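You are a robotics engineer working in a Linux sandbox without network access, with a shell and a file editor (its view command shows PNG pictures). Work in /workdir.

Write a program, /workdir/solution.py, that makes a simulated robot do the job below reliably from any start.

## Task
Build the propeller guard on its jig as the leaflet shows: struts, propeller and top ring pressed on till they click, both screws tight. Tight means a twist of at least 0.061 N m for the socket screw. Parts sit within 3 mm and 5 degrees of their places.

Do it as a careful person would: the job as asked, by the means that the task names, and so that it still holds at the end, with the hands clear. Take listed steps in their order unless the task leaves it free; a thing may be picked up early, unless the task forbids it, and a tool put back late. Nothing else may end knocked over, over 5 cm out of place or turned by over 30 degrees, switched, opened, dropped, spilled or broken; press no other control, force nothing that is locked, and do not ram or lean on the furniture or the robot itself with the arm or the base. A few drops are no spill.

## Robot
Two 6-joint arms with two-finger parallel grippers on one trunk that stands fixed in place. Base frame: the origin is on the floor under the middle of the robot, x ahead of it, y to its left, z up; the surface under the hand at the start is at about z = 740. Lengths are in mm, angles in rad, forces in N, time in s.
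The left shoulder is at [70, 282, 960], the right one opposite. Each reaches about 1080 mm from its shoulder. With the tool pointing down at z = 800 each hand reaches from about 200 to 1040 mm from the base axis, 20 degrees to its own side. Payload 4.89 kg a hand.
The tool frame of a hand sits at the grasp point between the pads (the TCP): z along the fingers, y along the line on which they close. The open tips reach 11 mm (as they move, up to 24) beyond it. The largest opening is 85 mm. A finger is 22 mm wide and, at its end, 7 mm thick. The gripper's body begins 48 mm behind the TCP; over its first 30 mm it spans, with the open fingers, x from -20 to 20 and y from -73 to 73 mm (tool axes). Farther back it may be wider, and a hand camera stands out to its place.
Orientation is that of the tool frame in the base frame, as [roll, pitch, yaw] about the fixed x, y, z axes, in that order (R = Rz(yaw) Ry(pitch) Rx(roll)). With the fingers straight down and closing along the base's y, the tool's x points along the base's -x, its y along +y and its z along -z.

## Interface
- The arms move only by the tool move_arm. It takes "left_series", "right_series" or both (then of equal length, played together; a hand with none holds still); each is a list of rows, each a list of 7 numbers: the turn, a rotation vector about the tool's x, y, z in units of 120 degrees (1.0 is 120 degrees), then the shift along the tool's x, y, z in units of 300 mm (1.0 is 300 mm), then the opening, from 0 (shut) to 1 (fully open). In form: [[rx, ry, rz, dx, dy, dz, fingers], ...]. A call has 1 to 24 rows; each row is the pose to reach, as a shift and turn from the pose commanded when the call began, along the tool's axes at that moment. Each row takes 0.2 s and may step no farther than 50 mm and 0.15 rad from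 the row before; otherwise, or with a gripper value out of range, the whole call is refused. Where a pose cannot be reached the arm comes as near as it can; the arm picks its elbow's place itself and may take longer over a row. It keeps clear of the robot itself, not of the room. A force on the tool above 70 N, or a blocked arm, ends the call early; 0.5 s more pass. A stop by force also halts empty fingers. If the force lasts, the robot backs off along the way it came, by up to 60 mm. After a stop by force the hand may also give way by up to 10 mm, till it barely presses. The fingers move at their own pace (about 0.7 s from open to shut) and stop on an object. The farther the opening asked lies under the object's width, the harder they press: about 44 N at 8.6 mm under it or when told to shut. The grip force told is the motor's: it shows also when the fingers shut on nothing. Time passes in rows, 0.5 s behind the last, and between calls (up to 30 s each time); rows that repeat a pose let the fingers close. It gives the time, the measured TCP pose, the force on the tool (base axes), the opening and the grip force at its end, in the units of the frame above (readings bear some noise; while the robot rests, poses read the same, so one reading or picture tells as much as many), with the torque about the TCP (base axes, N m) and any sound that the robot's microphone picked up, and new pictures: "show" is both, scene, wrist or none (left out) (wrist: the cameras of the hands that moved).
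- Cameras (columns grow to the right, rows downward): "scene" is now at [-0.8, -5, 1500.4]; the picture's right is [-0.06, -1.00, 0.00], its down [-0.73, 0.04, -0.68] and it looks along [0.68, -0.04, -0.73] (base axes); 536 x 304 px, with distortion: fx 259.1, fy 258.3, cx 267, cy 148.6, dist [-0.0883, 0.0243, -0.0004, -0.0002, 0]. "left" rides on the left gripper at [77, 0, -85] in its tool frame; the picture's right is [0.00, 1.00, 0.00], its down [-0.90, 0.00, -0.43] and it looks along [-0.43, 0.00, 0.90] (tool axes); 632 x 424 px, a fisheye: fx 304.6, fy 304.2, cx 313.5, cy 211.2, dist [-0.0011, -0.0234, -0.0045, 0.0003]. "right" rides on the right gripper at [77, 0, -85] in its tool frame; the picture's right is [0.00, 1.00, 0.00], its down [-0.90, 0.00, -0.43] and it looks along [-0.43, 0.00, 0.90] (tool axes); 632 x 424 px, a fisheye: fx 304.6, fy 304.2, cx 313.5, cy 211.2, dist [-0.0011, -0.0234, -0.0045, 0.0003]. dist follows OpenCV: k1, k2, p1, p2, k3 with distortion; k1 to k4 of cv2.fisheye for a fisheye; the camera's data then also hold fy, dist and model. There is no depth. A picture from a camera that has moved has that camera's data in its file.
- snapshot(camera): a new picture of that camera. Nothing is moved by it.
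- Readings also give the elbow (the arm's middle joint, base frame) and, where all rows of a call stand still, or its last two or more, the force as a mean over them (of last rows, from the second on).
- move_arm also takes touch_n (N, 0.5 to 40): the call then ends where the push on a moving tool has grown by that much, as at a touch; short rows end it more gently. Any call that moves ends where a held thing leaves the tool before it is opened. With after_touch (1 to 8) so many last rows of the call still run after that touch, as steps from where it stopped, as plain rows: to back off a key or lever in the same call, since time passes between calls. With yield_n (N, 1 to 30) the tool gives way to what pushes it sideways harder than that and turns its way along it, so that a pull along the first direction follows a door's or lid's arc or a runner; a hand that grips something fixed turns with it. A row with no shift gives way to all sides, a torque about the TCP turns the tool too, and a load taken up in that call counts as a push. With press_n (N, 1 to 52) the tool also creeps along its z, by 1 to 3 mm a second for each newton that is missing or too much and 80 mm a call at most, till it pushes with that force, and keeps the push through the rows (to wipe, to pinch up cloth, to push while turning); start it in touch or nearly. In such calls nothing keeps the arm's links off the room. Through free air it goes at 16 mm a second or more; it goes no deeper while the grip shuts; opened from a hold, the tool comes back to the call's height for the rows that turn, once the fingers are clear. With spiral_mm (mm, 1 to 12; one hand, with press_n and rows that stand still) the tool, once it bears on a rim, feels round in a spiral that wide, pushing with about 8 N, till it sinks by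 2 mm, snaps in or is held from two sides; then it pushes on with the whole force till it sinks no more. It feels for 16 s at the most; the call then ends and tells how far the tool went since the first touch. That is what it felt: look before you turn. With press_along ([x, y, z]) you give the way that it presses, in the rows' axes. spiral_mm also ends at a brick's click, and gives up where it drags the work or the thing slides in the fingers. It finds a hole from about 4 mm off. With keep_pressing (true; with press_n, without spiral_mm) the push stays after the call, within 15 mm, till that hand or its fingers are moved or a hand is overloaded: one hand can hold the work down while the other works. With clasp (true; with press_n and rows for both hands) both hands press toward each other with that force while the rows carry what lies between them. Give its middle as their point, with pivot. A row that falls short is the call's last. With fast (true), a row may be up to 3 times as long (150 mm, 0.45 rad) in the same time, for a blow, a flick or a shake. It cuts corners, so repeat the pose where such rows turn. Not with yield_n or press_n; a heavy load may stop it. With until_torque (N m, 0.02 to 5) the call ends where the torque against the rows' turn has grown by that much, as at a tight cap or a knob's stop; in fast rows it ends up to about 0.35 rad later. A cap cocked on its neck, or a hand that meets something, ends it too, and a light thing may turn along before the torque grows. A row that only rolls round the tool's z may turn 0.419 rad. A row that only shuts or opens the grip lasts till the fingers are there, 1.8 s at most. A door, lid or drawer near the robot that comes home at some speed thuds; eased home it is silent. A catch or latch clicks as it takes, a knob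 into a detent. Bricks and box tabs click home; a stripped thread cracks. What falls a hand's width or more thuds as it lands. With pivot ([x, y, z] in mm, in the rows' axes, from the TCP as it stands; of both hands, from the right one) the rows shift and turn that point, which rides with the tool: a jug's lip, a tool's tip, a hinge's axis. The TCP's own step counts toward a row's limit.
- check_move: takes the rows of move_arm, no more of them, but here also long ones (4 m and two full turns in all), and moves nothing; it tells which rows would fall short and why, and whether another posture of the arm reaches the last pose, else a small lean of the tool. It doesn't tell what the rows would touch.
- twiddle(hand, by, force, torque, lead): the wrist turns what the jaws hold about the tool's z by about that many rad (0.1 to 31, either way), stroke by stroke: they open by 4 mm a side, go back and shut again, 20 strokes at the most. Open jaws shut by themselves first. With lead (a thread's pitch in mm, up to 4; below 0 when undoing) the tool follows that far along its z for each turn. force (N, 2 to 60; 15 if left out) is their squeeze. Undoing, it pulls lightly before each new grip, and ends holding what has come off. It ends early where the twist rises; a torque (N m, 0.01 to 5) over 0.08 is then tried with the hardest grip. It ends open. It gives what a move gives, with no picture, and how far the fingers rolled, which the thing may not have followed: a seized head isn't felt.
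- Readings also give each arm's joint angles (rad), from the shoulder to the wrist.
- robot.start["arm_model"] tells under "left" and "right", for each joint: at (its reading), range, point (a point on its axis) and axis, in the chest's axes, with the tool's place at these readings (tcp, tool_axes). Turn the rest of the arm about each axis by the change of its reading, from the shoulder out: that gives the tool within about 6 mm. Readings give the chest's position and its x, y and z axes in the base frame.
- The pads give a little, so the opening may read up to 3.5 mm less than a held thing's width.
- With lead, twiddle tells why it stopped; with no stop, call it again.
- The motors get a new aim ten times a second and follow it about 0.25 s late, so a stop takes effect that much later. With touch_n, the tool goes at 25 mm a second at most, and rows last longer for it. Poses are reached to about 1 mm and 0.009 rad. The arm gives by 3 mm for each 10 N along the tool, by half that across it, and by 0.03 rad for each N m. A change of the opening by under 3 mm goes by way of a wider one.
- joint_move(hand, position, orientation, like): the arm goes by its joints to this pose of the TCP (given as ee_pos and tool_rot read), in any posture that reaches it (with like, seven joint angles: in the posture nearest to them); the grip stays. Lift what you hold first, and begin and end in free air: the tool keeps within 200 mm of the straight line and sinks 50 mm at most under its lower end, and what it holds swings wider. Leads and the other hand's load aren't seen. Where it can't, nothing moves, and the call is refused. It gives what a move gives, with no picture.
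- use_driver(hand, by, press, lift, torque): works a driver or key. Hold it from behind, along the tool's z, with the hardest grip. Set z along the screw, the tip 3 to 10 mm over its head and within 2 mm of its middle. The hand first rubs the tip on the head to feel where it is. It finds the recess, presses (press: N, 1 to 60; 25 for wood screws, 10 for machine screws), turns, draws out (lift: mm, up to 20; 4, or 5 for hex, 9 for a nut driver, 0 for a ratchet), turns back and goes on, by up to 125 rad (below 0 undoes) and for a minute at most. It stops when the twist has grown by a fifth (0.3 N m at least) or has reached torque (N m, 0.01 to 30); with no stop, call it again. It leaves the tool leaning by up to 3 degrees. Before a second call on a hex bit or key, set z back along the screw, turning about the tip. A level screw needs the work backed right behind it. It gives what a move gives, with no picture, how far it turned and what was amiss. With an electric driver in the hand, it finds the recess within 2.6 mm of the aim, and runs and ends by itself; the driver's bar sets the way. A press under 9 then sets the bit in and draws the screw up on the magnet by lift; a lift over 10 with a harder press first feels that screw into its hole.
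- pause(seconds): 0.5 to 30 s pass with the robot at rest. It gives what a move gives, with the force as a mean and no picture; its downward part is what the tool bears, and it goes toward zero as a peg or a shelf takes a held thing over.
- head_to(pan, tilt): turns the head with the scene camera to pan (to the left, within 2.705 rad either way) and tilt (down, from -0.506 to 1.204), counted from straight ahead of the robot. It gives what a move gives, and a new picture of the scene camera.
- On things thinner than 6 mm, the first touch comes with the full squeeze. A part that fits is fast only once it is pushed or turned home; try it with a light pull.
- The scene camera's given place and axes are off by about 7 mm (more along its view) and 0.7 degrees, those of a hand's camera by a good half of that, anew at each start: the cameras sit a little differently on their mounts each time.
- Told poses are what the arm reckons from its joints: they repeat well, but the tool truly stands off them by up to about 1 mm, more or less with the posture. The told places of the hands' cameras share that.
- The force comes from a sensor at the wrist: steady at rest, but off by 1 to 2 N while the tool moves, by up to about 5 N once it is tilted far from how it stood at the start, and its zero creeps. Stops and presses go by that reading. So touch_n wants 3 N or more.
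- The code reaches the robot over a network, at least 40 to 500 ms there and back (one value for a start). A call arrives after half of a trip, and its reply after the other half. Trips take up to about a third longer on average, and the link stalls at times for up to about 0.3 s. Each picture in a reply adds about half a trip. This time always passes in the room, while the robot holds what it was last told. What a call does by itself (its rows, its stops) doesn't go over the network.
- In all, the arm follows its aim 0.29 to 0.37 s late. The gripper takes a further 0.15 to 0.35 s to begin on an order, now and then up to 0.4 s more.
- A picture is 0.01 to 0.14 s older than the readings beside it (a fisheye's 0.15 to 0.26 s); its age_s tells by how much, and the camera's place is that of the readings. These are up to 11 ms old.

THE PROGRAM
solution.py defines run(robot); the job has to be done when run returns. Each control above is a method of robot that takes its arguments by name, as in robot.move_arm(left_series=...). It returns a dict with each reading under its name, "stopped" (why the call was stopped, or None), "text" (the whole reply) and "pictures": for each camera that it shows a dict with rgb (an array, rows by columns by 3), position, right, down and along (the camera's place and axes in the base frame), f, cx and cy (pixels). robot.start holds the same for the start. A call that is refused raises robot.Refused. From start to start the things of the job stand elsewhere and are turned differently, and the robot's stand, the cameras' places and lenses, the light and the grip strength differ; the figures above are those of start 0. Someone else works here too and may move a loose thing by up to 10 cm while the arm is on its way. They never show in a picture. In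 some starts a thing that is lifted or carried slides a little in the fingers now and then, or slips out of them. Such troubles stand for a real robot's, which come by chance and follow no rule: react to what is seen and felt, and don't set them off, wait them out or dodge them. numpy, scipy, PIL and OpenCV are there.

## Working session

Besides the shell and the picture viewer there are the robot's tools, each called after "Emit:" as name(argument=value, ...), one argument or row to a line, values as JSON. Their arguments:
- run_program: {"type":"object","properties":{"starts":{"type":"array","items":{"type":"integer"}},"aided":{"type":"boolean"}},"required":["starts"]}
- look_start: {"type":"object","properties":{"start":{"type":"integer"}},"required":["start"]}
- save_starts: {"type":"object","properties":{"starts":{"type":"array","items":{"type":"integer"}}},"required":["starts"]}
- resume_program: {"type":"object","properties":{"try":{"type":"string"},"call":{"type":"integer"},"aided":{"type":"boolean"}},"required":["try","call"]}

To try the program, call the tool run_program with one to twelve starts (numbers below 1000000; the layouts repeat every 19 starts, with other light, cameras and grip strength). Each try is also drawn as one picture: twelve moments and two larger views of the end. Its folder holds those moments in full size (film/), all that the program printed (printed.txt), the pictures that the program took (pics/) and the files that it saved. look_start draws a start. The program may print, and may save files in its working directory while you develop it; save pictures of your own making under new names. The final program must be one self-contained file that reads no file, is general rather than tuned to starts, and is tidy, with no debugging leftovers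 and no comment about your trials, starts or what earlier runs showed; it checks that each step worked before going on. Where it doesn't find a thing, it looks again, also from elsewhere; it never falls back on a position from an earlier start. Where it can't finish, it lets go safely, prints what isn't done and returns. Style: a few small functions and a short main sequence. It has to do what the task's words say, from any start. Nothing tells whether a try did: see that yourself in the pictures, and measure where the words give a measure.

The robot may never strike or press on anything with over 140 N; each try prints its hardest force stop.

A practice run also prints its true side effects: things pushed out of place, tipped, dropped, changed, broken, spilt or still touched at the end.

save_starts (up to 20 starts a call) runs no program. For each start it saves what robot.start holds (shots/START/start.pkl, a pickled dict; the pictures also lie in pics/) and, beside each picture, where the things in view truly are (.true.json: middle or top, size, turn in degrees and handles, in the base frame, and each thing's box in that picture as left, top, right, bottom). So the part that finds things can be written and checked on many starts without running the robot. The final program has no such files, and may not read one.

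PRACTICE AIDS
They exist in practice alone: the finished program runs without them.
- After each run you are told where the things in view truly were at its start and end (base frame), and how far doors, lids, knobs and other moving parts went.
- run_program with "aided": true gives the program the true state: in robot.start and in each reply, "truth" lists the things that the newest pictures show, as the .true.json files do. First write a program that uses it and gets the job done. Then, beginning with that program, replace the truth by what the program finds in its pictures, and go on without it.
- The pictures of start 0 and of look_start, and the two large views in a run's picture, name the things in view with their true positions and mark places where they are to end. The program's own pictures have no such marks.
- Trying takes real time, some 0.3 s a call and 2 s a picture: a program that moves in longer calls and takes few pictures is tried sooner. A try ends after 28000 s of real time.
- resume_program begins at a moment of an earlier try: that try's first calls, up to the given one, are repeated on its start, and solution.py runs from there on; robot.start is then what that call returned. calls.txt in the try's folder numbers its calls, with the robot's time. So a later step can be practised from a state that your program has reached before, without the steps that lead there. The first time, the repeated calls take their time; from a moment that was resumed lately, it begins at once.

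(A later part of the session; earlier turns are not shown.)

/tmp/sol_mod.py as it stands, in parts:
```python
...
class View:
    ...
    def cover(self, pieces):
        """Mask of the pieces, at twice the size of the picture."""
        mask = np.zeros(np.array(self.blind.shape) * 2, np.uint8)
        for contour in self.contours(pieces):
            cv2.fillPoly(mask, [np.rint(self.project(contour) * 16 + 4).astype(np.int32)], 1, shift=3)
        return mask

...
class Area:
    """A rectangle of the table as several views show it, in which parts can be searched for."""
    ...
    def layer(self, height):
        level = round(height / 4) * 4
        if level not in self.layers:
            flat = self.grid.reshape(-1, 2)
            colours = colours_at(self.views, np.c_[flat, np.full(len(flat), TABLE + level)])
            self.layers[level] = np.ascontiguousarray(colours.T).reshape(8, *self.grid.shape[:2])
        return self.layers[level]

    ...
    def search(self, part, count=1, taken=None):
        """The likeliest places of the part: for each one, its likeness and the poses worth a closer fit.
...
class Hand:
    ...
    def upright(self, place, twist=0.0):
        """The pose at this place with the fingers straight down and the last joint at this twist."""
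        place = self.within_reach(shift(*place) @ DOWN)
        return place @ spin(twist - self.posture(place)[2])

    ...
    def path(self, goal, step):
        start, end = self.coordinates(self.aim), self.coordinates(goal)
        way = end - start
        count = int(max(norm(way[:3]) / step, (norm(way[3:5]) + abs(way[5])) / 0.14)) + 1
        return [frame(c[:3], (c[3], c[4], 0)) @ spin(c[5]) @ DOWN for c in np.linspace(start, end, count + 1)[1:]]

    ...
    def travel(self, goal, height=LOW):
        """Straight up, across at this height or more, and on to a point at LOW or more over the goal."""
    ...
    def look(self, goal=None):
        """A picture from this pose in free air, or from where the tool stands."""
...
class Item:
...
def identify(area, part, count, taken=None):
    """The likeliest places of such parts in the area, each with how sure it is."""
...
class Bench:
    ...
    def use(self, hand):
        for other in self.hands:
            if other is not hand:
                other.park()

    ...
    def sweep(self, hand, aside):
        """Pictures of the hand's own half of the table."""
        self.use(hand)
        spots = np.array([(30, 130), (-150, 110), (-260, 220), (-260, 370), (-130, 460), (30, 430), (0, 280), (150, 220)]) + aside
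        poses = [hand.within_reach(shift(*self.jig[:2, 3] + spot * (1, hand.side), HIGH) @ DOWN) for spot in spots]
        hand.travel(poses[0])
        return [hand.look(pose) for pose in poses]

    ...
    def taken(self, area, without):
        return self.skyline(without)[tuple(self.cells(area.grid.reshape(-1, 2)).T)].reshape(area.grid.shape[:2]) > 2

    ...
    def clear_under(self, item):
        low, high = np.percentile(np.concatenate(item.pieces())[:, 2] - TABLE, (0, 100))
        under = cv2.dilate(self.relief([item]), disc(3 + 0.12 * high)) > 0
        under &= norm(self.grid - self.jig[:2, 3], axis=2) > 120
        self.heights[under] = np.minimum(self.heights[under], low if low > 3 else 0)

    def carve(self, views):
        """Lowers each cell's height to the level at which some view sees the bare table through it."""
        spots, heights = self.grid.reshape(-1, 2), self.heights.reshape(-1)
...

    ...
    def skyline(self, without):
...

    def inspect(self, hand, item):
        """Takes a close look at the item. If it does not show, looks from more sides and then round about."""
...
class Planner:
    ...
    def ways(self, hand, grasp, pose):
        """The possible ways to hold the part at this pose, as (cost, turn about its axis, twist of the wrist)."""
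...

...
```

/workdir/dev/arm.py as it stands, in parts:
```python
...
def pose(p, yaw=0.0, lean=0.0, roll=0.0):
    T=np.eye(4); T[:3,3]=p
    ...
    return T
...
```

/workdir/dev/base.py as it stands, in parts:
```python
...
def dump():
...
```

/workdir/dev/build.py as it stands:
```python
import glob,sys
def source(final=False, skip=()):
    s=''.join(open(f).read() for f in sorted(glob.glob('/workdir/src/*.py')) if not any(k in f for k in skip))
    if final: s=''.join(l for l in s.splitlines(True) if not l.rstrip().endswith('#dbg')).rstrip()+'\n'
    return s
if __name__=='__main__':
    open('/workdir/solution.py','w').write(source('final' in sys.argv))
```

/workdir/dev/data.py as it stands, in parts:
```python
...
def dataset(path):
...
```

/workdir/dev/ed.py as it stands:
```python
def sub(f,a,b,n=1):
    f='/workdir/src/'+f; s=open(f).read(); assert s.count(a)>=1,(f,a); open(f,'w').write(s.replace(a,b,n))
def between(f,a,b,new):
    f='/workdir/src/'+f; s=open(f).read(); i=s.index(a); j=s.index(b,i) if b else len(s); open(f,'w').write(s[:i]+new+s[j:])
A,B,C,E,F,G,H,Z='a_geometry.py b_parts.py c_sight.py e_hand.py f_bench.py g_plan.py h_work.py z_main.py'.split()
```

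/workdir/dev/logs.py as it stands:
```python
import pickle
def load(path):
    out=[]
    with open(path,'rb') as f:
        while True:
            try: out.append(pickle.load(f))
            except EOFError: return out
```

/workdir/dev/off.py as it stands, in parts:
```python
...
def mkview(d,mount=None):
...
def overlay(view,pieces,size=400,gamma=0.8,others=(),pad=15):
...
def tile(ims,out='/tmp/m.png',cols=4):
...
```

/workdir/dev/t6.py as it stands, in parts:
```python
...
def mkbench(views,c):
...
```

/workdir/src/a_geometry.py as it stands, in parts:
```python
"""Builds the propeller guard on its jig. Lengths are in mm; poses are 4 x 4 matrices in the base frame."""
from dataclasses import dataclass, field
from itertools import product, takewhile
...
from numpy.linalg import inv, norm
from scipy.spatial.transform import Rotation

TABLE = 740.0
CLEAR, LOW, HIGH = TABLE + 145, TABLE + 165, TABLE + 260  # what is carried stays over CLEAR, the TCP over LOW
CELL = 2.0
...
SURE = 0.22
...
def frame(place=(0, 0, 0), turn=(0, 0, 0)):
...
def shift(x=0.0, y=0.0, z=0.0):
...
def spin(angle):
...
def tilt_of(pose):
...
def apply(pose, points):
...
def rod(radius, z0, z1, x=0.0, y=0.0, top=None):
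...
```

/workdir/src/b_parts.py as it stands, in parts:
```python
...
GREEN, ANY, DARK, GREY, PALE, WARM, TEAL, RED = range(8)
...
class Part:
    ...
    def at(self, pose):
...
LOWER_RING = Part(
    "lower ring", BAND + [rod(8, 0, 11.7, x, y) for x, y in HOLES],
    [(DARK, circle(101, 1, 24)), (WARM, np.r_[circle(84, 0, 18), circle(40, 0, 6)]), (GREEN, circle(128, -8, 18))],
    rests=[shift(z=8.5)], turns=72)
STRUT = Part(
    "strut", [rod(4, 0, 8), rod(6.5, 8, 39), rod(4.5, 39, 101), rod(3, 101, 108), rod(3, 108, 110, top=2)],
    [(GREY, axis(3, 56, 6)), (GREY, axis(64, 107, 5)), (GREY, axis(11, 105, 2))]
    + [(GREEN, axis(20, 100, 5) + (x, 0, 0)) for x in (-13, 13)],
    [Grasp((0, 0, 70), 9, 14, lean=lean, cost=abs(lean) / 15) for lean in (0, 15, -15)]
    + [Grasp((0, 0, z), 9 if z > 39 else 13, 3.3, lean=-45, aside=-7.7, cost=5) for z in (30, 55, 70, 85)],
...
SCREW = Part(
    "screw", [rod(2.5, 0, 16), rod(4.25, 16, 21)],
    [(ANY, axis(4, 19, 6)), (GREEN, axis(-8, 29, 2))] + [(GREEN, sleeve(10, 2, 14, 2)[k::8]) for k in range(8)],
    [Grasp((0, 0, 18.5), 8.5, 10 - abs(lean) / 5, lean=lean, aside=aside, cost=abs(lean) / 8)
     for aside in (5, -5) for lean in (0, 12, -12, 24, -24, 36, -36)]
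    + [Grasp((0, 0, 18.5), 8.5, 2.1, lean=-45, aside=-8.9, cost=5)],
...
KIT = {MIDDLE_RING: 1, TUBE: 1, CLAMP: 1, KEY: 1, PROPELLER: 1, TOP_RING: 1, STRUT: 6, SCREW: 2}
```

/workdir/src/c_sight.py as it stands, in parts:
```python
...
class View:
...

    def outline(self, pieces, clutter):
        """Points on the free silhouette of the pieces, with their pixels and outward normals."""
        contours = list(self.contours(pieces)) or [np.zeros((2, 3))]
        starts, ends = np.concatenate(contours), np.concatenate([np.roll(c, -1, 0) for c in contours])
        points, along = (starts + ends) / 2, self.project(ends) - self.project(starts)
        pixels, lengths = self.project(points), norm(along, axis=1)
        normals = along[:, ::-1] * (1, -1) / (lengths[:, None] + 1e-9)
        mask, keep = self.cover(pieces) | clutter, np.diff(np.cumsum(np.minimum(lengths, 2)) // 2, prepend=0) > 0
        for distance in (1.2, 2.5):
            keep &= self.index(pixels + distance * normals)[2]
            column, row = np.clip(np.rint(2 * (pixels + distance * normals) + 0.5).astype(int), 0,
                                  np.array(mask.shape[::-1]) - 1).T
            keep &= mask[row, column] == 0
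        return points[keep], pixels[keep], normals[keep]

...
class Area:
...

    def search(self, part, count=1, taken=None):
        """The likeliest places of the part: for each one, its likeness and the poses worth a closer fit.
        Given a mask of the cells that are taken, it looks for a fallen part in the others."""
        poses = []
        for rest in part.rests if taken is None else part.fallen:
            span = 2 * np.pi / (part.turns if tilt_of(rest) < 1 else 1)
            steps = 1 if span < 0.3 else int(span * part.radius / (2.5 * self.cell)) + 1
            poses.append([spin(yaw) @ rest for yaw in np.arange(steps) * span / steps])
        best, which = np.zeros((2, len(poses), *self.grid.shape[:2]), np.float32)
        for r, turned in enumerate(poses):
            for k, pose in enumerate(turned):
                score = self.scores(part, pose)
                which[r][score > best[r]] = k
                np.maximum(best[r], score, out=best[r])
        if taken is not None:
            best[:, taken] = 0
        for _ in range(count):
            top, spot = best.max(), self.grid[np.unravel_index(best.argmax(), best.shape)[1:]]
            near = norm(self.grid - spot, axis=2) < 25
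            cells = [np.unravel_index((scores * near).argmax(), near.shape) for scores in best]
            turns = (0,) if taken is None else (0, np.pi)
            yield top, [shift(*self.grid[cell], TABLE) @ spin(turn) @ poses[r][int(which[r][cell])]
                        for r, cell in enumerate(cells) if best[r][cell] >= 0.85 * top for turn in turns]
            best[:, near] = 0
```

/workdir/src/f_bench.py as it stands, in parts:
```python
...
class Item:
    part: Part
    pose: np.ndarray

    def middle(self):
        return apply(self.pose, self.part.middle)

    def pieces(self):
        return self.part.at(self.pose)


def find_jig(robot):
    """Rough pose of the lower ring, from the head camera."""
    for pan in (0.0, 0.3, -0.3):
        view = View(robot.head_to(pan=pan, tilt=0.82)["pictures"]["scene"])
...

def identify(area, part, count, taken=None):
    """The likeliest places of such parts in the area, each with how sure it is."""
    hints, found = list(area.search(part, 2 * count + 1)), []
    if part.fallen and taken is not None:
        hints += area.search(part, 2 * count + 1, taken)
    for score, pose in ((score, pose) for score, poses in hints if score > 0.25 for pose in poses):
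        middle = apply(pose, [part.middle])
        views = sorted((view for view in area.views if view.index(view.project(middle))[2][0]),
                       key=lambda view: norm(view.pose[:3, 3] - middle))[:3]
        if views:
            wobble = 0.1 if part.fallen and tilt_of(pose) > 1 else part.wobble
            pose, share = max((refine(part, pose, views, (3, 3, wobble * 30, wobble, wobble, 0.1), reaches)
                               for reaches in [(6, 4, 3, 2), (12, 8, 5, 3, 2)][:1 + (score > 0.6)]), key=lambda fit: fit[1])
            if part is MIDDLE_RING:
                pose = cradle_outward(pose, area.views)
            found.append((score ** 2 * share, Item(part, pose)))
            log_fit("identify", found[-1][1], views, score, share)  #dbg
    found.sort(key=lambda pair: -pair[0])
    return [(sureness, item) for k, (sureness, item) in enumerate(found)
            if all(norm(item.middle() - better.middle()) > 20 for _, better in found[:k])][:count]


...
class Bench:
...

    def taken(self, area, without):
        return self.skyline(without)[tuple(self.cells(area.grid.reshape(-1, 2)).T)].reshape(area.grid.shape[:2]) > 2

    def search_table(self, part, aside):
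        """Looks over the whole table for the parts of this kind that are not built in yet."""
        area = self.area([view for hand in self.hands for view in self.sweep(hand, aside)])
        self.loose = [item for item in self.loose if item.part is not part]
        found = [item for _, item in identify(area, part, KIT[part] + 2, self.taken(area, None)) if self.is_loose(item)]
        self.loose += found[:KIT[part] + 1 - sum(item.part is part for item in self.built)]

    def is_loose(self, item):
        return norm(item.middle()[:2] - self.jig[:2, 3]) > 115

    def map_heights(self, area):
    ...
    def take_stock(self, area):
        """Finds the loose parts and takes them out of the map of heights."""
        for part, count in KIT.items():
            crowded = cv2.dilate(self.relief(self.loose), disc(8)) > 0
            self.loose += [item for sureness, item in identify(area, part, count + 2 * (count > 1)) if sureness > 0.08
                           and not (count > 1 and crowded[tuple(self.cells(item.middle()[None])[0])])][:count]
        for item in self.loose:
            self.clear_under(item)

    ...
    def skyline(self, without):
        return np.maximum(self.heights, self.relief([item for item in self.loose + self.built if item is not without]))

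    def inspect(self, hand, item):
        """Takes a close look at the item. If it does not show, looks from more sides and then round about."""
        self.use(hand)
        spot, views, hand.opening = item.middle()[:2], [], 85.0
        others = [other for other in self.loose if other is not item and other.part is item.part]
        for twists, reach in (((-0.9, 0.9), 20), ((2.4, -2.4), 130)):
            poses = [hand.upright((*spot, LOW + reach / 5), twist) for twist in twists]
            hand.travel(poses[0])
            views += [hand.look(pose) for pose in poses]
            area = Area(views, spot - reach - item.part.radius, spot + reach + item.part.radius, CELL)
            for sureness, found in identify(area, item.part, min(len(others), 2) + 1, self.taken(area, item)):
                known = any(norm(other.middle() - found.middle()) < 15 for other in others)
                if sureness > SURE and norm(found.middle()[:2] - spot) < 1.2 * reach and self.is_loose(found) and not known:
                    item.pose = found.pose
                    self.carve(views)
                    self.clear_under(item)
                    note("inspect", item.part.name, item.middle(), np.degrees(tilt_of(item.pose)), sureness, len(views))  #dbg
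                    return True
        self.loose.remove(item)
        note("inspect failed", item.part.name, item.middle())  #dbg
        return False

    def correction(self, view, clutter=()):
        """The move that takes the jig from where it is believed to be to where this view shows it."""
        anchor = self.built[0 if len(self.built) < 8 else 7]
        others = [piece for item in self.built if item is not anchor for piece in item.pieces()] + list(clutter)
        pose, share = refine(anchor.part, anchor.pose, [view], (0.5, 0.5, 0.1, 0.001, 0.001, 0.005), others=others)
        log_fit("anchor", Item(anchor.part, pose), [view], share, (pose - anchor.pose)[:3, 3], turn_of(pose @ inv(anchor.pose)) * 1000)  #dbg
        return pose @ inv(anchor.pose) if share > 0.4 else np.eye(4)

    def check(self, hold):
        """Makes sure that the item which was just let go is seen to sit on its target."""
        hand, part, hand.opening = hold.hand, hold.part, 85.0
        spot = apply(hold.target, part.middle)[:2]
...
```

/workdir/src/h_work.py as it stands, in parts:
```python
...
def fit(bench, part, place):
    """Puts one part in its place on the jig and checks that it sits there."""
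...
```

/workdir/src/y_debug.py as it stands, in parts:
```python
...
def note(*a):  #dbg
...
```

```bash
cd /workdir && python - <<'EOF'
import sys; sys.path.insert(0,'dev')
from logs import load
for r,k in (('022_start20',46),('023_start20',34),('029_start38',34),('028_start23',76),('029_start25',67)):
    L=load(f'runs/{r}/log.pkl'); t=L[k]['time']
    calls=[l.split() for l in open(f'runs/{r}/calls.txt')]
    ts=[float(c[1]) for c in calls if len(c)>2 and c[2]=='s']
    print(r,t,[round(x-t,1) for x in ts if t-0.1<=x<t+50], 'next view',L[k+1]['time']-t)
L=load('runs/029_start38/log.pkl')
for k in range(34,42): print(k,L[k]['side'],L[k]['pose'][:3,3].round(),[ (t['name'],t.get('middle')) for t in L[k]['truth'] if 'strut' in t['name']])
EOF
grep -v anchor runs/029_start38/notes.txt | sed -n 14,32p | cut -c1-200
```

```text
022_start20 365.7 [0.0, 3.9, 6.2, 8.8, 10.3, 11.9, 13.0, 15.3, 16.5, 18.3, 20.7, 25.6, 29.9, 31.3, 33.6, 37.5, 39.9, 42.2, 44.5, 46.2, 47.4, 49.5] next view 20.69999999999999
023_start20 238.1 [0.0, 4.0, 6.3, 8.9, 10.4, 11.9, 13.3, 16.3, 18.6, 19.8, 21.7, 22.8, 25.2, 30.1, 33.5, 34.6, 36.9, 42.5, 47.2, 49.9] next view 25.200000000000017
029_start38 244.6 [0.0, 4.0, 6.3, 8.7, 10.3, 11.8, 13.2, 15.8, 17.0, 19.4, 20.6, 22.8, 23.9, 26.3, 31.3, 34.7, 35.9, 38.3, 43.8, 48.5] next view 26.299999999999983
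028_start23 649.2 [0.0, 2.5, 4.6, 7.0, 8.4, 10.4, 12.5, 13.5, 14.5, 17.7, 18.7, 20.9, 25.5, 28.1, 32.5, 34.7, 37.2, 39.3, 41.5, 42.9, 44.7, 45.7, 48.4, 49.4] next view 20.899999999999977
029_start25 580.5 [0.0, 1.9, 4.1, 6.3, 7.7, 10.0, 12.2, 13.1, 15.6, 16.6, 18.7, 23.4, 26.3, 31.5, 32.9, 35.0, 37.0, 39.1, 41.5, 42.9, 44.7, 47.9, 49.3] next view 18.700000000000045
34 right [593. 228. 893.] [('guard strut', None), ('guard strut', None), ('guard strut', None), ('guard strut', None), ('guard strut', None), ('guard strut', None)]
35 right [713. -87. 908.] [('guard strut', None), ('guard strut', None), ('guard strut', None), ('guard strut', None), ('guard strut', None), ('guard strut', None)]
36 right [713. -87. 908.] [('guard strut', None), ('guard strut', None), ('guard strut', None), ('guard strut', None), ('guard strut', None), ('guard strut', None)]
37 right [713. -87. 930.] [('guard strut', None), ('guard strut', None), ('guard strut', None), ('guard strut', None), ('guard strut', None), ('guard strut', None)]
38 right [714. -86. 931.] [('guard strut', None), ('guard strut', None), ('guard strut', None), ('guard strut', None), ('guard strut', None), ('guard strut', None)]
39 right [592. 272. 909.] [('guard strut', None), ('guard strut', None), ('guard strut', None), ('guard strut', None), ('guard strut', None), ('guard strut', None)]
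40 right [593. 273. 909.] [('guard strut', None), ('guard strut', None), ('guard strut', None), ('guard strut', None), ('guard strut', None), ('guard strut', None)]
41 left [593. 273. 894.] [('guard strut', None), ('guard strut', None), ('guard strut', None), ('guard strut', None), ('guard strut', None), ('guard strut', None)]
[34] plan strut right 0.03 0.14 0.0
[35] take strut [593.  227.9 802.1] 0.85 [-0.03  0.19  0.01]
[35] grip strut 8.8 [-0.2 -0.4 -0.1] [ 0.03 -0.02 -0.24]
[35] stopped: stopped in row 2 (right hand): the held thing left the tool; the commanded pose is now the measured one
[35] TROUBLE stopped in row 2 (right hand): the held thing left the tool; the commanded pose is now the measured one
[39] inspect failed strut [713.23 -86.77 802.  ]
[41] inspect strut [593.19 272.66 802.08] 0.1 0.54 2
[41] plan strut left 1.12 0.1 0.0
[42] take strut [593.2 272.5 802. ] 0.86 [-0.    0.01 -0.06]
[42] grip strut 8.8 [0.8 1.1 0. ] [-0.22  0.18 -0.13]
[43] held strut [713.1 -87.2 827.8] 0.74 0.74 0.74 [ 0.   -0.14 -0.24] [0.37 0.22 0.1 ]
[43] touch strut True 0.34 [ 0.8  0.5 -0.8] heard: snap
[45] shows strut [711.9 -88.1 806.9] 0.9 [-0.54 -0.67 -0.12] [-0.45  0.01  0.59]
[47] inspect strut [593.06 317.24 802.42] 0.06 0.24 2
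[47] plan strut left 2.63 15.06 15.0
[48] take strut [593.1 317.5 802.3] 0.87 [ 0.15  0.41 -0.07]
[48] grip strut 8.8 [0.8 0.7 0.1] [-0.15  0.14 -0.25]
[49] held strut [864.    0.2 826.2] 0.79 0.79 0.79 [-0.01 -0.15  0.44] [-0.15 -0.35  0.99]
[49] touch strut True 5.33 [ 0.8  0.5 -1.3] 
```

View /workdir/runs/029_start25/film.png

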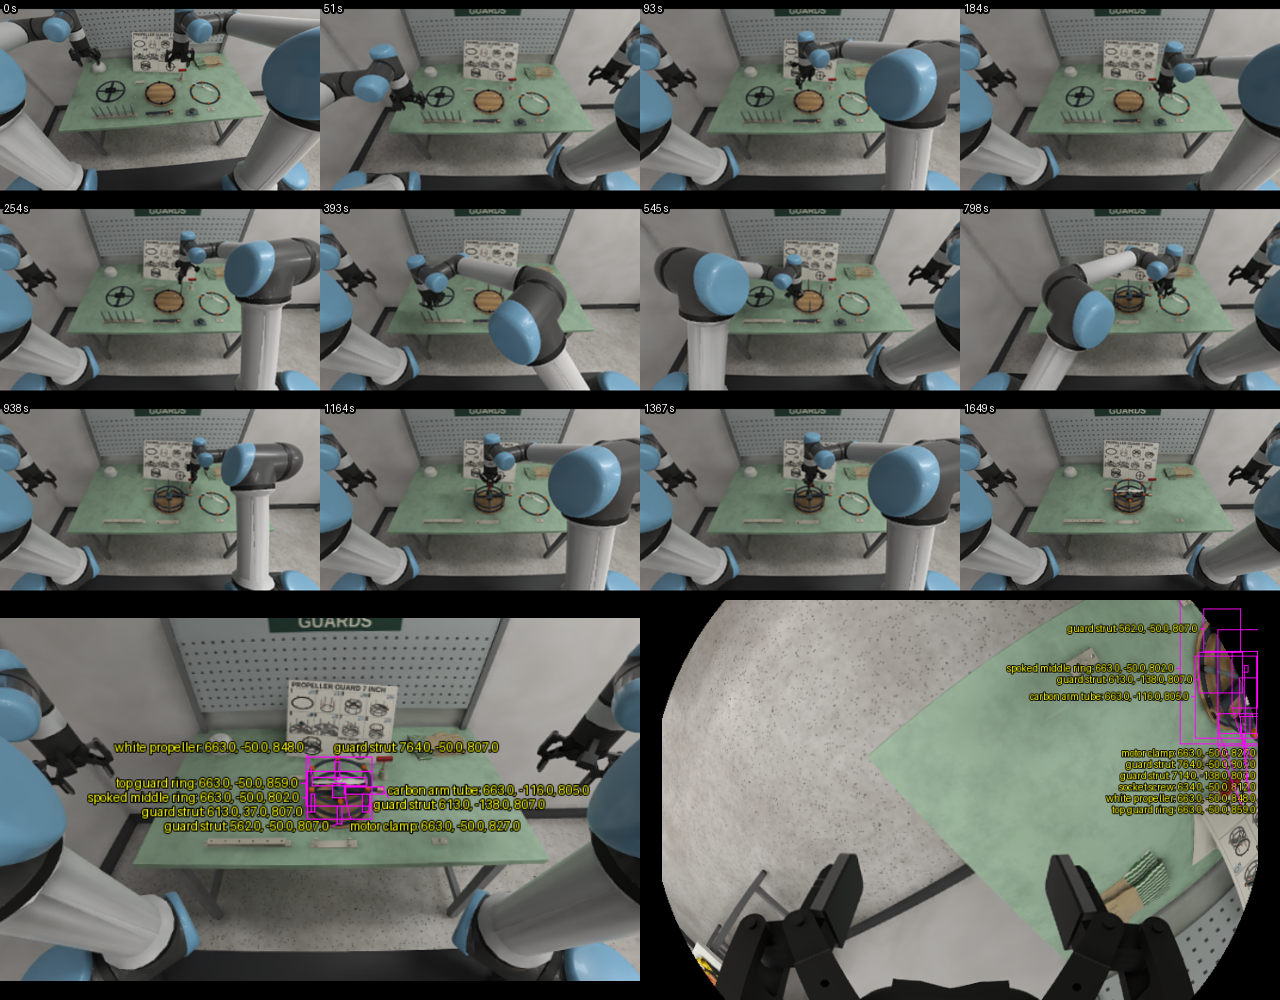

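```bash
cd /workdir/dev && python pics.py 029_start38 35 36 37 38 && python - <<'EOF'
from logs import load
L=load('/workdir/runs/029_start38/log.pkl')
print(L[36]['truth'][:30])
EOF
```

```text
[{'name': 'spoked middle ring', 'centre': [789.0, 328.0, 751.0], 'size': [215.0, 220.0, 22.0], 'yaw': -94.0, 'tilt': 0, 'foot_top_z': [740.0, 762.0]}, {'name': 'carbon arm tube', 'centre': [587.0, 20.0, 760.0], 'size': [170.0, 24.0, 24.0], 'yaw': -90.0, 'tilt': 4, 'foot_top_z': [747.0, 773.0]}, {'name': 'motor clamp', 'centre': [585.0, -216.0, 761.0], 'size': [40.0, 72.0, 43.0], 'yaw': -101.0, 'tilt': 0, 'foot_top_z': [740.0, 783.0]}, {'name': 'guard strut', 'centre': [593.0, 408.0, 802.0], 'size': [13.0, 13.0, 110.0], 'yaw': -90.0, 'tilt': 0, 'foot_top_z': [747.0, 857.0]}, {'name': 'guard strut', 'centre': [593.0, 362.0, 802.0], 'size': [13.0, 13.0, 110.0], 'yaw': -90.0, 'tilt': 0, 'foot_top_z': [747.0, 857.0]}, {'name': 'guard strut', 'centre': [593.0, 317.0, 802.0], 'size': [13.0, 13.0, 110.0], 'yaw': -90.0, 'tilt': 0, 'foot_top_z': [747.0, 857.0]}, {'name': 'guard strut', 'centre': [593.0, 272.0, 802.0], 'size': [13.0, 13.0, 110.0], 'yaw': -90.0, 'tilt': 0, 'foot_top_z': [747.0, 857.0]}, {'name': 'guard strut', 'centre': [774.0, -66.0, 754.0], 'size': [13.0, 13.0, 110.0], 'yaw': -64.0, 'tilt': 92, 'foot_top_z': [743.0, 765.0]}, {'name': 'guard strut', 'centre': [813.0, -87.0, 807.0], 'size': [13.0, 13.0, 110.0], 'yaw': -121.0, 'tilt': 0, 'foot_top_z': [752.0, 862.0]}, {'name': 'socket screw', 'centre': [825.0, -149.0, 750.0], 'size': [8.0, 8.0, 21.0], 'yaw': -173.0, 'tilt': 0, 'foot_top_z': [740.0, 761.0]}, {'name': 'socket screw', 'centre': [777.0, 171.0, 750.0], 'size': [8.0, 8.0, 21.0], 'yaw': 120.0, 'tilt': 0, 'foot_top_z': [740.0, 761.0]}, {'name': 'white propeller', 'centre':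 [850.0, -388.0, 755.0], 'size': [178.0, 20.0, 17.0], 'yaw': 113.0, 'tilt': 30, 'foot_top_z': [734.0, 775.0]}, {'name': 'top guard ring', 'centre': [790.0, -344.0, 747.0], 'size': [215.0, 220.0, 14.0], 'yaw': -81.0, 'tilt': 0, 'foot_top_z': [740.0, 753.0]}, {'name': 'lower guard ring', 'centre': [763.0, 0.0, 754.0], 'size': [215.0, 220.0, 12.0], 'yaw': -90.0, 'tilt': 0, 'foot_top_z': [748.0, 760.0]}, {'name': 'red hex key', 'centre': [885.0, -172.0, 797.0], 'size': [60.0, 16.0, 103.0], 'yaw': -90.0, 'tilt': 1, 'foot_top_z': [745.0, 848.0]}, {'name': 'leaflet', 'centre': [1066.0, 115.0, 873.0], 'size': [420.0, 193.0, 265.0], 'yaw': -100.0, 'tilt': 0, 'foot_top_z': [740.0, 1005.0]}]
```

View /tmp/m.png

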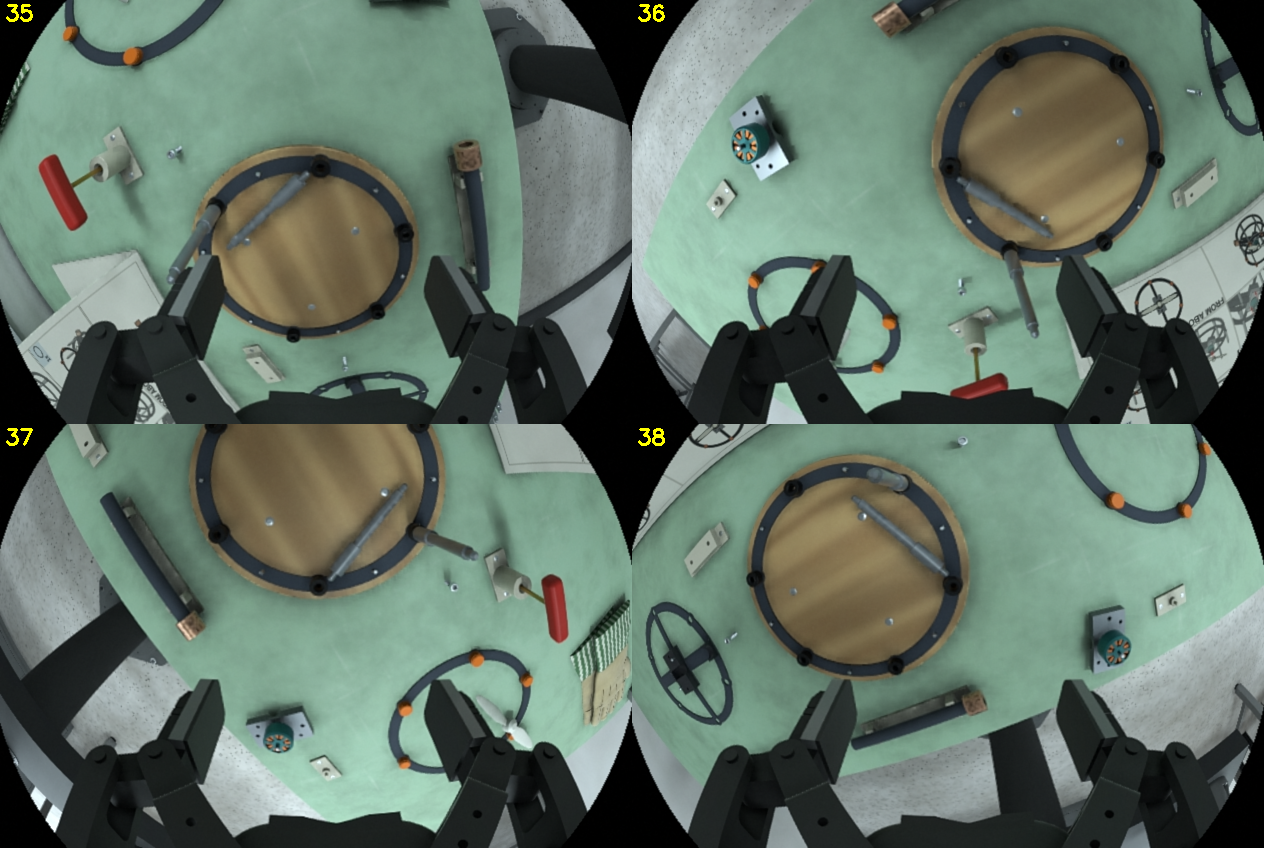

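```bash
cd /workdir/dev && cp -r ../src /workdir/dev/src_ctx5_a && cat > /tmp/e2.py <<'EOF'
from ed import *
sub(A,'from dataclasses import','from copy import copy\nfrom dataclasses import')
# --- sight
sub(C,'''    def outline(self, pieces, clutter):''','''    def without(self, things):
        """A copy in which these known things, given as (colour, pieces), count as free room."""
        view = copy(self)
        view.colours = self.colours.copy()
        for colour, pieces in things:
            mask = cv2.dilate(self.cover(pieces), np.ones((7, 7), np.uint8))[::2, ::2] > 0
            here, known = view.colours[mask], self.colours[mask, colour, None]
            here *= 1 - known * np.where(np.arange(8) == ANY, 1, 0.6)
            here[:, GREEN] = np.maximum(view.colours[mask, GREEN], known[:, 0])
            view.colours[mask] = here
        return view

    def outline(self, pieces, clutter):''')
open('/workdir/src/'+C,'a').write('''
    def rummage(self, part, count):
        """As `search`, but for a part that may lie in any way and on anything: the best of many guesses are varied."""
        volume = np.stack([self.layer(z) for z in range(0, 172, 4)], 3)
        origin, pitch, random = np.r_[self.grid[0, 0], TABLE], (self.cell, self.cell, 4), np.random.default_rng(0)

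        def likeness(turns, middles):
            score, matrices = 1.0, turns.as_matrix().astype(np.float32)
            for colour, points in part.marks:
                cells = ((matrices @ np.float32(points - part.middle).T).T + (middles - origin).T).transpose(1, 0, 2)
                cells = np.rint(cells / np.reshape(pitch, (3, 1, 1))).astype(np.int32)
                values = volume[colour].ravel()[np.ravel_multi_index(tuple(cells), volume.shape[1:], mode="clip")]
                score = score * (0.02 + 0.98 * (values * (colour == GREEN or cells[2] >= 0)).mean(0))
            return score ** (1 / 3)

        def guesses(number):
            rests = Rotation.from_matrix([rest[:3, :3] for rest in part.rests + part.fallen])
            yaw, roll = (Rotation.from_rotvec(random.uniform(0, 2 * np.pi, (number, 1)) * (0, 0, 1)) for _ in range(2))
            lean = Rotation.from_rotvec(random.normal(size=(number, 3)) * random.uniform(0, 0.6, (number, 1)))
            turns = lean * yaw * rests[random.integers(len(rests), size=number)] * roll
            spots = np.c_[np.unravel_index(np.searchsorted(odds, random.uniform(0, odds[-1], number)), volume.shape[1:])]
            middles = origin + spots * pitch - turns.apply(random.choice(marks, number) - part.middle)
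            best = np.argsort(-likeness(turns, middles))[:12]
            return np.c_[turns[best].as_rotvec(), middles[best]]

        colour, marks = part.marks[0]
        odds = np.cumsum(volume[colour] ** 3 * gaussian_filter(volume[GREEN], (5, 5, 0)) ** 2, dtype=float)
        poses = np.concatenate([guesses(20000) for _ in range(12)])
        for spread in np.geomspace(6, 0.7, 14):
            steps = random.normal(0, spread, (len(poses), 60, 6)) * np.linspace(0, 1, 60)[:, None]
            turns = (Rotation.from_rotvec(steps[..., :3].reshape(-1, 3) * 1.5 / part.radius)
                     * Rotation.from_rotvec(np.repeat(poses[:, :3], 60, 0)))
            middles = (poses[:, None, 3:] + steps[..., 3:]).reshape(-1, 3)
            scores = likeness(turns, middles).reshape(-1, 60)
            poses = np.c_[turns.as_rotvec(), middles][scores.argmax(1) + 60 * np.arange(len(poses))]
        scores = scores.max(1)
        for _ in range(count):
            top, best = scores.max(), poses[scores.argmax()]
            flips = [frame(turn=(flip, 0, 0)) for flip in ((0, np.pi) if part in (STRUT, SCREW) else (0,))]
            yield top, [frame(best[3:], best[:3]) @ flip @ shift(*-part.middle) for flip in flips]
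            scores[norm(poses[:, 3:] - best[3:], axis=1) < 15] = 0
''')
sub(A,'from scipy.spatial','from scipy.ndimage import gaussian_filter\nfrom scipy.spatial')
EOF
PYTHONPATH=. python /tmp/e2.py && cat t6.py | head -40 && cat data.py
```

```text
from data import *
import sol_mod as S, os
os.chdir('/tmp')
def mkbench(views,c):
    b=Bench.__new__(Bench); b.hands=[]
    for n in ('left','right'):
        h=Hand.__new__(Hand); h.name=n; h.side=1 if n=='left' else -1; h.shoulder=np.array([60.,420*h.side,960]); h.parked=True; b.hands.append(h)
    b.jig=shift(*c,748.5); b.built=[Item(LOWER_RING,b.jig)]; b.loose=[]; A=b.area(views); b.map_heights(A); b.take_stock(A); return b
if __name__=='__main__':
  for p in SETS+['/workdir/runs/025_start22/log.pkl']:
    views,c,truth=dataset(p); views=views[:26]; t=time.time(); b=mkbench(views,c)
    print(p[-20:-8],'t%.0f'%(time.time()-t),'errs',[int(err(i.part,i.pose,truth)) for i in b.loose]); out=[]; t=time.time()
    for item in [item for item in b.loose if item.part is not KEY and norm(item.middle() - b.jig[:3, 3]) < 260]:
        earlier = list(takewhile(lambda step: step[0] is not item.part, STEPS))
        now = Planner(b, item).aside(); later = Planner(b, item, [Item(part, b.jig @ place) for part, place in earlier]).aside()
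        out.append('%s %s/%s'%(item.part.name[:5],now and round(now.cost,1),later and round(later.cost,1)))
    print('  ',' | '.join(out),'t%.0f'%(time.time()-t))
from off import *
import glob,time
NAMES={'spoked middle ring':MIDDLE_RING,'carbon arm tube':TUBE,'motor clamp':CLAMP,'guard strut':STRUT,'socket screw':SCREW,'white propeller':PROPELLER,'top guard ring':TOP_RING,'red hex key':KEY,'lower guard ring':LOWER_RING}
def dataset(path):
    L=load(path); tr={}
    for d in L:
        for t in d['truth']:
            if t['name'] in NAMES: tr[(t['name'],tuple(t['centre']))]=t
    mounts={d['side']:d['mount'] for d in L}
    views=[mkview(d,mounts[d['side']]) for d in L]
    jig=[t['centre'] for t in tr.values() if 'lower' in t['name']][0]
    return views,np.array(jig[:2]),list(tr.values())
SETS=[p for p in sorted(glob.glob('/workdir/runs/02[01]_*/log.pkl')) if 'start31' not in p]
def err(part,pose,truth):
    c=apply(pose,part.middle)
    return min([norm(c-t['centre']) for t in truth if NAMES[t['name']] is part] or [999])
```

```bash
cd /workdir/dev && cat > /tmp/e3.py <<'EOF'
from ed import *
between(F,'def identify(area','    for score, pose in','''def identify(area, part, count, hints):
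    """The likeliest of the hinted places of such parts in the area, each with how sure it is."""
    found = []
''')
sub(F,'''            wobble = 0.1 if part.fallen and tilt_of(pose) > 1 else part.wobble
''','''            wobble = part.wobble if any(np.allclose(pose[2], rest[2] + (0, 0, 0, TABLE)) for rest in part.rests) else 0.1
''')
sub(F,'''        found = [item for _, item in identify(area, part, KIT[part] + 2, self.taken(area, None)) if self.is_loose(item)]
        self.loose += found[:KIT[part] + 1 - sum(item.part is part for item in self.built)]

    def is_loose(self, item):
        return norm(item.middle()[:2] - self.jig[:2, 3]) > 115
''','''        missing, taken = KIT[part] - sum(item.part is part for item in self.built), self.taken(area, None)
        hints = [*area.search(part, 2 * missing + 3, taken), *area.search(part, 2 * missing + 3, taken, fallen=True)]
        self.loose += [item for _, item in identify(area, part, missing + 1, hints)]
        self.loose.append(Item(part, self.jig, lost=True))
''')
sub(F,'''    def taken(self, area, without):
        return self.skyline(without)[tuple(self.cells(area.grid.reshape(-1, 2)).T)].reshape(area.grid.shape[:2]) > 2

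''','')
sub(F,'''missing, taken = KIT[part] - sum(item.part is part for item in self.built), self.taken(area, None)
        hints = [*area.search(part, 2 * missing + 3, taken), *area.search(part, 2 * missing + 3, taken, fallen=True)]
''','''missing = KIT[part] - sum(item.part is part for item in self.built)
        hints = [*area.search(part, 2 * missing + 3), *area.search(part, 2 * missing + 3, fallen=True)]
''')
sub(F,'''        area = self.area([view for hand in self.hands for view in self.sweep(hand, aside)])
        self.loose = [item for item in self.loose if item.part is not part]
''','''        self.loose = [item for item in self.loose if item.part is not part]
        area = self.area([view.without(self.known(None)) for hand in self.hands for view in self.sweep(hand, aside)])
''')
sub(F,'''    def search_table(self''','''    def known(self, without):
        """The colour and the shape of the jig's wood and of each item."""
        items = [item for item in self.loose + self.built if item is not without and not item.lost]
        return [(WARM, [apply(self.jig, rod(117, -8, 0))])] + [(item.part.marks[0][0], item.pieces()) for item in items]

    def search_table(self''')
sub(F,'''identify(area, part, count + 2 * (count > 1)) if sureness > 0.08
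                           and not''','''identify(area, part, count + 2, area.search(part, 2 * count + 3))
                           if sureness > 0.08 and not''')
sub(F,'''    pose: np.ndarray

    def middle''','''    pose: np.ndarray
    lost: bool = False

    def middle''')
sub(F,'for item in self.loose + self.built if item is not without]))','for item in self.loose + self.built if item is not without and not item.lost]))')
between(F,'    def inspect(self','    def correction','''    def inspect(self, hand, item):
        """Takes a close look at the item. If it does not show, or if it fell, looks from more sides and round about."""
        self.use(hand)
        part, spot, views, hand.opening = item.part, item.middle()[:2], [], 85.0
        height = LOW + item.lost * 0.4 * part.radius
        for twists, reach in (((-0.9, 0.9), 20), ((2.4, -2.4), 130)):
            poses = [hand.upright((*spot, height + reach / 5), twist) for twist in twists]
            hand.travel(poses[0], height)
            views += [hand.look(pose) for pose in poses]
            found = self.spot(item, views, reach) if reach > 20 or not item.lost else None
            if found:
                item.pose, item.lost = found.pose, False
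                self.carve(views)
                self.clear_under(item)
                return True
        self.loose.remove(item)
        note("inspect failed", item.part.name, item.middle())  #dbg
        return False

    def spot(self, item, views, reach):
        """What these views show of the item within this reach of where it is believed to be."""
        log_bench(self, item, views, reach)  #dbg
        part, spot, known = item.part, item.middle()[:2], self.known(item)
        others = [other for other in self.loose + self.built if other is not item and other.part is part and not other.lost]
        area = Area([view.without(known) for view in views], spot - reach - part.radius, spot + reach + part.radius, CELL)
        hints = [*area.search(part, 3), *(area.rummage(part, 4) if reach > 20 or not rests_well(item) else ())]
        for sureness, found in identify(area, part, 3, hints):
            note("   spot", part.name, found.middle(), np.degrees(tilt_of(found.pose)), sureness, len(views))  #dbg
            if (sureness > SURE and norm(found.middle()[:2] - spot) < 1.2 * reach
                    and all(norm(other.middle() - found.middle()) > 12 for other in others)):
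                return found

''')
sub(F,'''            wobble = part.wobble if any(np.allclose(pose[2], rest[2] + (0, 0, 0, TABLE)) for rest in part.rests) else 0.1
''','''            wobble = part.wobble if Item(part, pose).rests(1e-6) else max(part.wobble, 0.1)
''')
sub(F,'not rests_well(item)','not item.rests(0.1)')
sub(F,'''        return self.part.at(self.pose)
''','''        return self.part.at(self.pose)

    def rests(self, slack):
        """Whether it stands or lies on the table in one of its usual ways."""
        return any(norm((self.pose[2] - rest[2] - (0, 0, 0, TABLE)) * (1, 1, 1, 0.02)) < slack for rest in self.part.rests)
''')
sub(C,'''    def search(self, part, count=1, taken=None):
        """The likeliest places of the part: for each one, its likeness and the poses worth a closer fit.
        Given a mask of the cells that are taken, it looks for a fallen part in the others."""
        poses = []
        for rest in part.rests if taken is None else part.fallen:''','''    def search(self, part, count=1, fallen=False):
        """The likeliest places of the part on the table: for each one, its likeness and the poses worth a closer fit."""
        poses = []
        for rest in part.fallen or part.rests if fallen else part.rests:''')
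sub(C,'''        if taken is not None:
            best[:, taken] = 0
''','')
sub(C,'''            turns = (0,) if taken is None else (0, np.pi)
            yield top, [shift(*self.grid[cell], TABLE) @ spin(turn) @ poses[r][int(which[r][cell])]
                        for r, cell in enumerate(cells) if best[r][cell] >= 0.85 * top for turn in turns]''','''            yield top, [shift(*self.grid[cell], TABLE) @ poses[r][int(which[r][cell])]
                        for r, cell in enumerate(cells) if best[r][cell] >= 0.85 * top]''')
open('/workdir/src/y_debug.py','a').write('''def log_bench(b, item, views, reach):  #dbg
    pack = lambda i: (i.part.name, i.pose, i.lost, i is item)  #dbg
    d = dict(jig=b.jig, heights=b.heights.astype(np.float16), table=b.table, grid0=b.grid[0, 0], loose=[pack(i) for i in b.loose], built=[pack(i) for i in b.built], views=[v.number for v in views], reach=reach)  #dbg
    if reach > 20 or not item.rests(0.1):  #dbg
        with open("bench.pkl", "ab") as f: pickle.dump(d, f)  #dbg
''')
EOF
PYTHONPATH=. python /tmp/e3.py && cat > t7.py <<'EOF'
from t6 import *
S.note=lambda *a: print(*[np.round(x,2) if isinstance(x,(float,np.floating)) else x for x in a]); S.log_bench=lambda *a:None; S.log_fit=lambda *a:None
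ims=[]
for run,ks in (('029_start38',range(35,39)),('023_start20',range(35,39)),('022_start20',range(47,51))):
    views,c,truth=dataset(f'/workdir/runs/{run}/log.pkl'); b=mkbench(views[:26],c)
    vs=[views[k] for k in ks]; T=[t for t in vs[-1].d['truth'] if 'strut' in t['name']]
    b.loose=[i for i in b.loose if i.part is not STRUT]
    for t in T:
        if t['tilt']<5: b.loose.append(Item(STRUT,shift(*t['centre'])@shift(z=-55)))
        else: print('TRUE',t)
    item=Item(STRUT,shift(*vs[0].tool[:2,3],747),lost=True); b.loose.append(item)
    t=time.time(); f=b.spot(item,vs,130); print(time.time()-t)
    if f: ims+=[overlay(v,f.pieces(),300) for v in vs]
tile(ims)
EOF
python t7.py
```

```text
cradle 7.25
cradle -3.5
cradle 6.6
cradle 5.05
cradle -1.67
TRUE {'name': 'guard strut', 'centre': [774.0, -66.0, 754.0], 'size': [13.0, 13.0, 110.0], 'yaw': -64.0, 'tilt': 92, 'foot_top_z': [743.0, 765.0]}
   spot strut [601.35  75.07 801.98] 0.44 0.02 4
   spot strut [601.72  40.98 801.94] 0.3 0.01 4
2.2608444690704346
cradle 9.11
cradle -0.74
cradle 5.21
cradle -1.94
cradle -1.04
TRUE {'name': 'guard strut', 'centre': [685.0, 26.0, 754.0], 'size': [13.0, 13.0, 110.0], 'yaw': -163.0, 'tilt': 92, 'foot_top_z': [743.0, 765.0]}
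   spot strut [685.63  25.84 754.01] 92.28 0.68 4
2.4498636722564697
cradle 9.14
cradle 5.09
cradle -0.68
cradle -1.69
cradle -1.53
TRUE {'name': 'guard strut', 'centre': [613.0, 371.0, 747.0], 'size': [13.0, 13.0, 110.0], 'yaw': 99.0, 'tilt': 89, 'foot_top_z': [737.0, 758.0]}
   spot strut [611.57 369.72 749.81] 89.94 0.61 4
2.5172817707061768
```

```bash
cd /workdir/dev && cat > /tmp/v.py <<'EOF'
from off import *
L=load('/workdir/runs/029_start38/log.pkl'); ims=[]
for k in (35,38):
    v=mkview(L[k]); jig=shift(763,0,748.5); w=v.without([(WARM,[apply(jig,rod(117,-8,0))]),(DARK,LOWER_RING.at(jig))])
    ims+=[np.uint8(255*np.dstack([w.colours[...,GREY],w.colours[...,GREEN],w.colours[...,DARK]])), np.uint8(255*np.dstack([v.colours[...,WARM],v.colours[...,GREEN],v.colours[...,PALE]]))]
tile(ims,cols=2)
EOF
PYTHONPATH=. python /tmp/v.py
```

```text
Traceback (most recent call last):
  File "/tmp/v.py", line 1, in <module>
    from off import *
  File "/workdir/dev/off.py", line 6, in <module>
    from sol_mod import *
  File "/tmp/sol_mod.py", line 6, in <module>
    import cv2
ModuleNotFoundError: No module named 'cv2'
```

View /tmp/m.png

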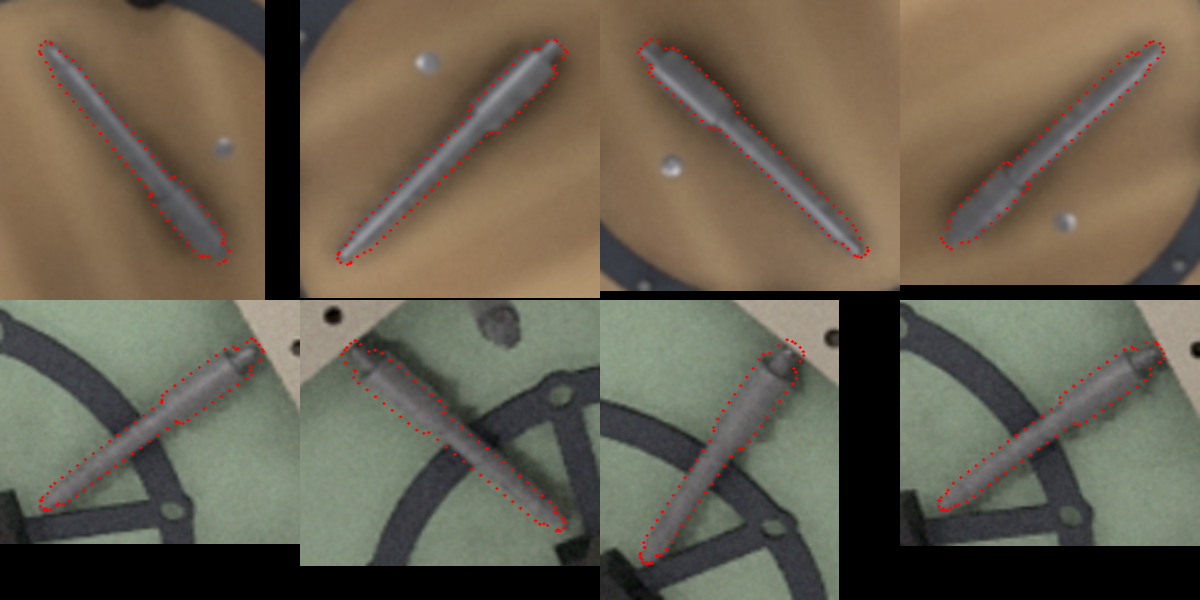

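```bash
cd /workdir/dev && python - < /tmp/v.py
```

```text
(no output)
```

View /tmp/m.png

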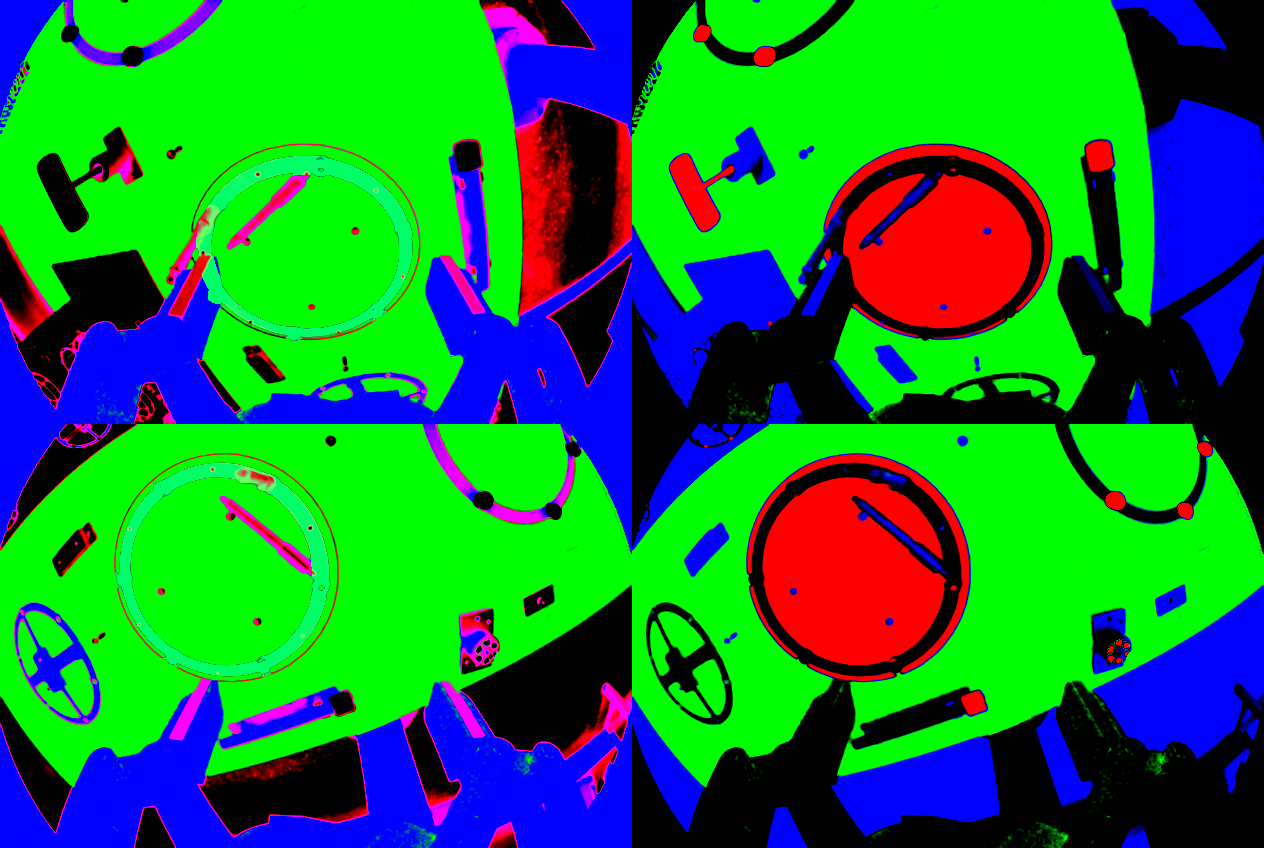

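```bash
cd /workdir/dev && cat > /tmp/v.py <<'EOF'
from t6 import *
S.note=lambda *a: None; S.log_fit=lambda *a:None
views,c,truth=dataset('/workdir/runs/029_start38/log.pkl'); b=mkbench(views[:26],c)
vs=views[35:39]; spot=vs[0].tool[:2,3]
A=Area([v.without(b.known(None)) for v in vs],spot-185,spot+185,2)
for s,p in A.rummage(STRUT,6): print(s,apply(p[0],STRUT.middle),np.degrees(tilt_of(p[0])))
ims=[np.uint8(255*np.dstack([A.layer(z)[GREY],A.layer(z)[GREEN]*.5,0*A.layer(z)[GREY]])) for z in (0,12,16,40,80,140)]
tile([cv2.resize(i,None,fx=2,fy=2) for i in ims],cols=3)
EOF
python - < /tmp/v.py
```

```text
0.9999737 [726.26  26.02 960.  ] 0.10254483993712592
0.9998766 [ 704.76 -197.86  959.45] 0.818886176183851
0.99512374 [683.61  55.39 960.44] 0.4035654765732877
0.99441206 [775.35 -64.31 759.72] 96.4865041636662
0.95162874 [781.41 -63.89 745.68] 87.43468107392106
0.94669807 [824.18   2.63 950.76] 1.0282228599474914
```

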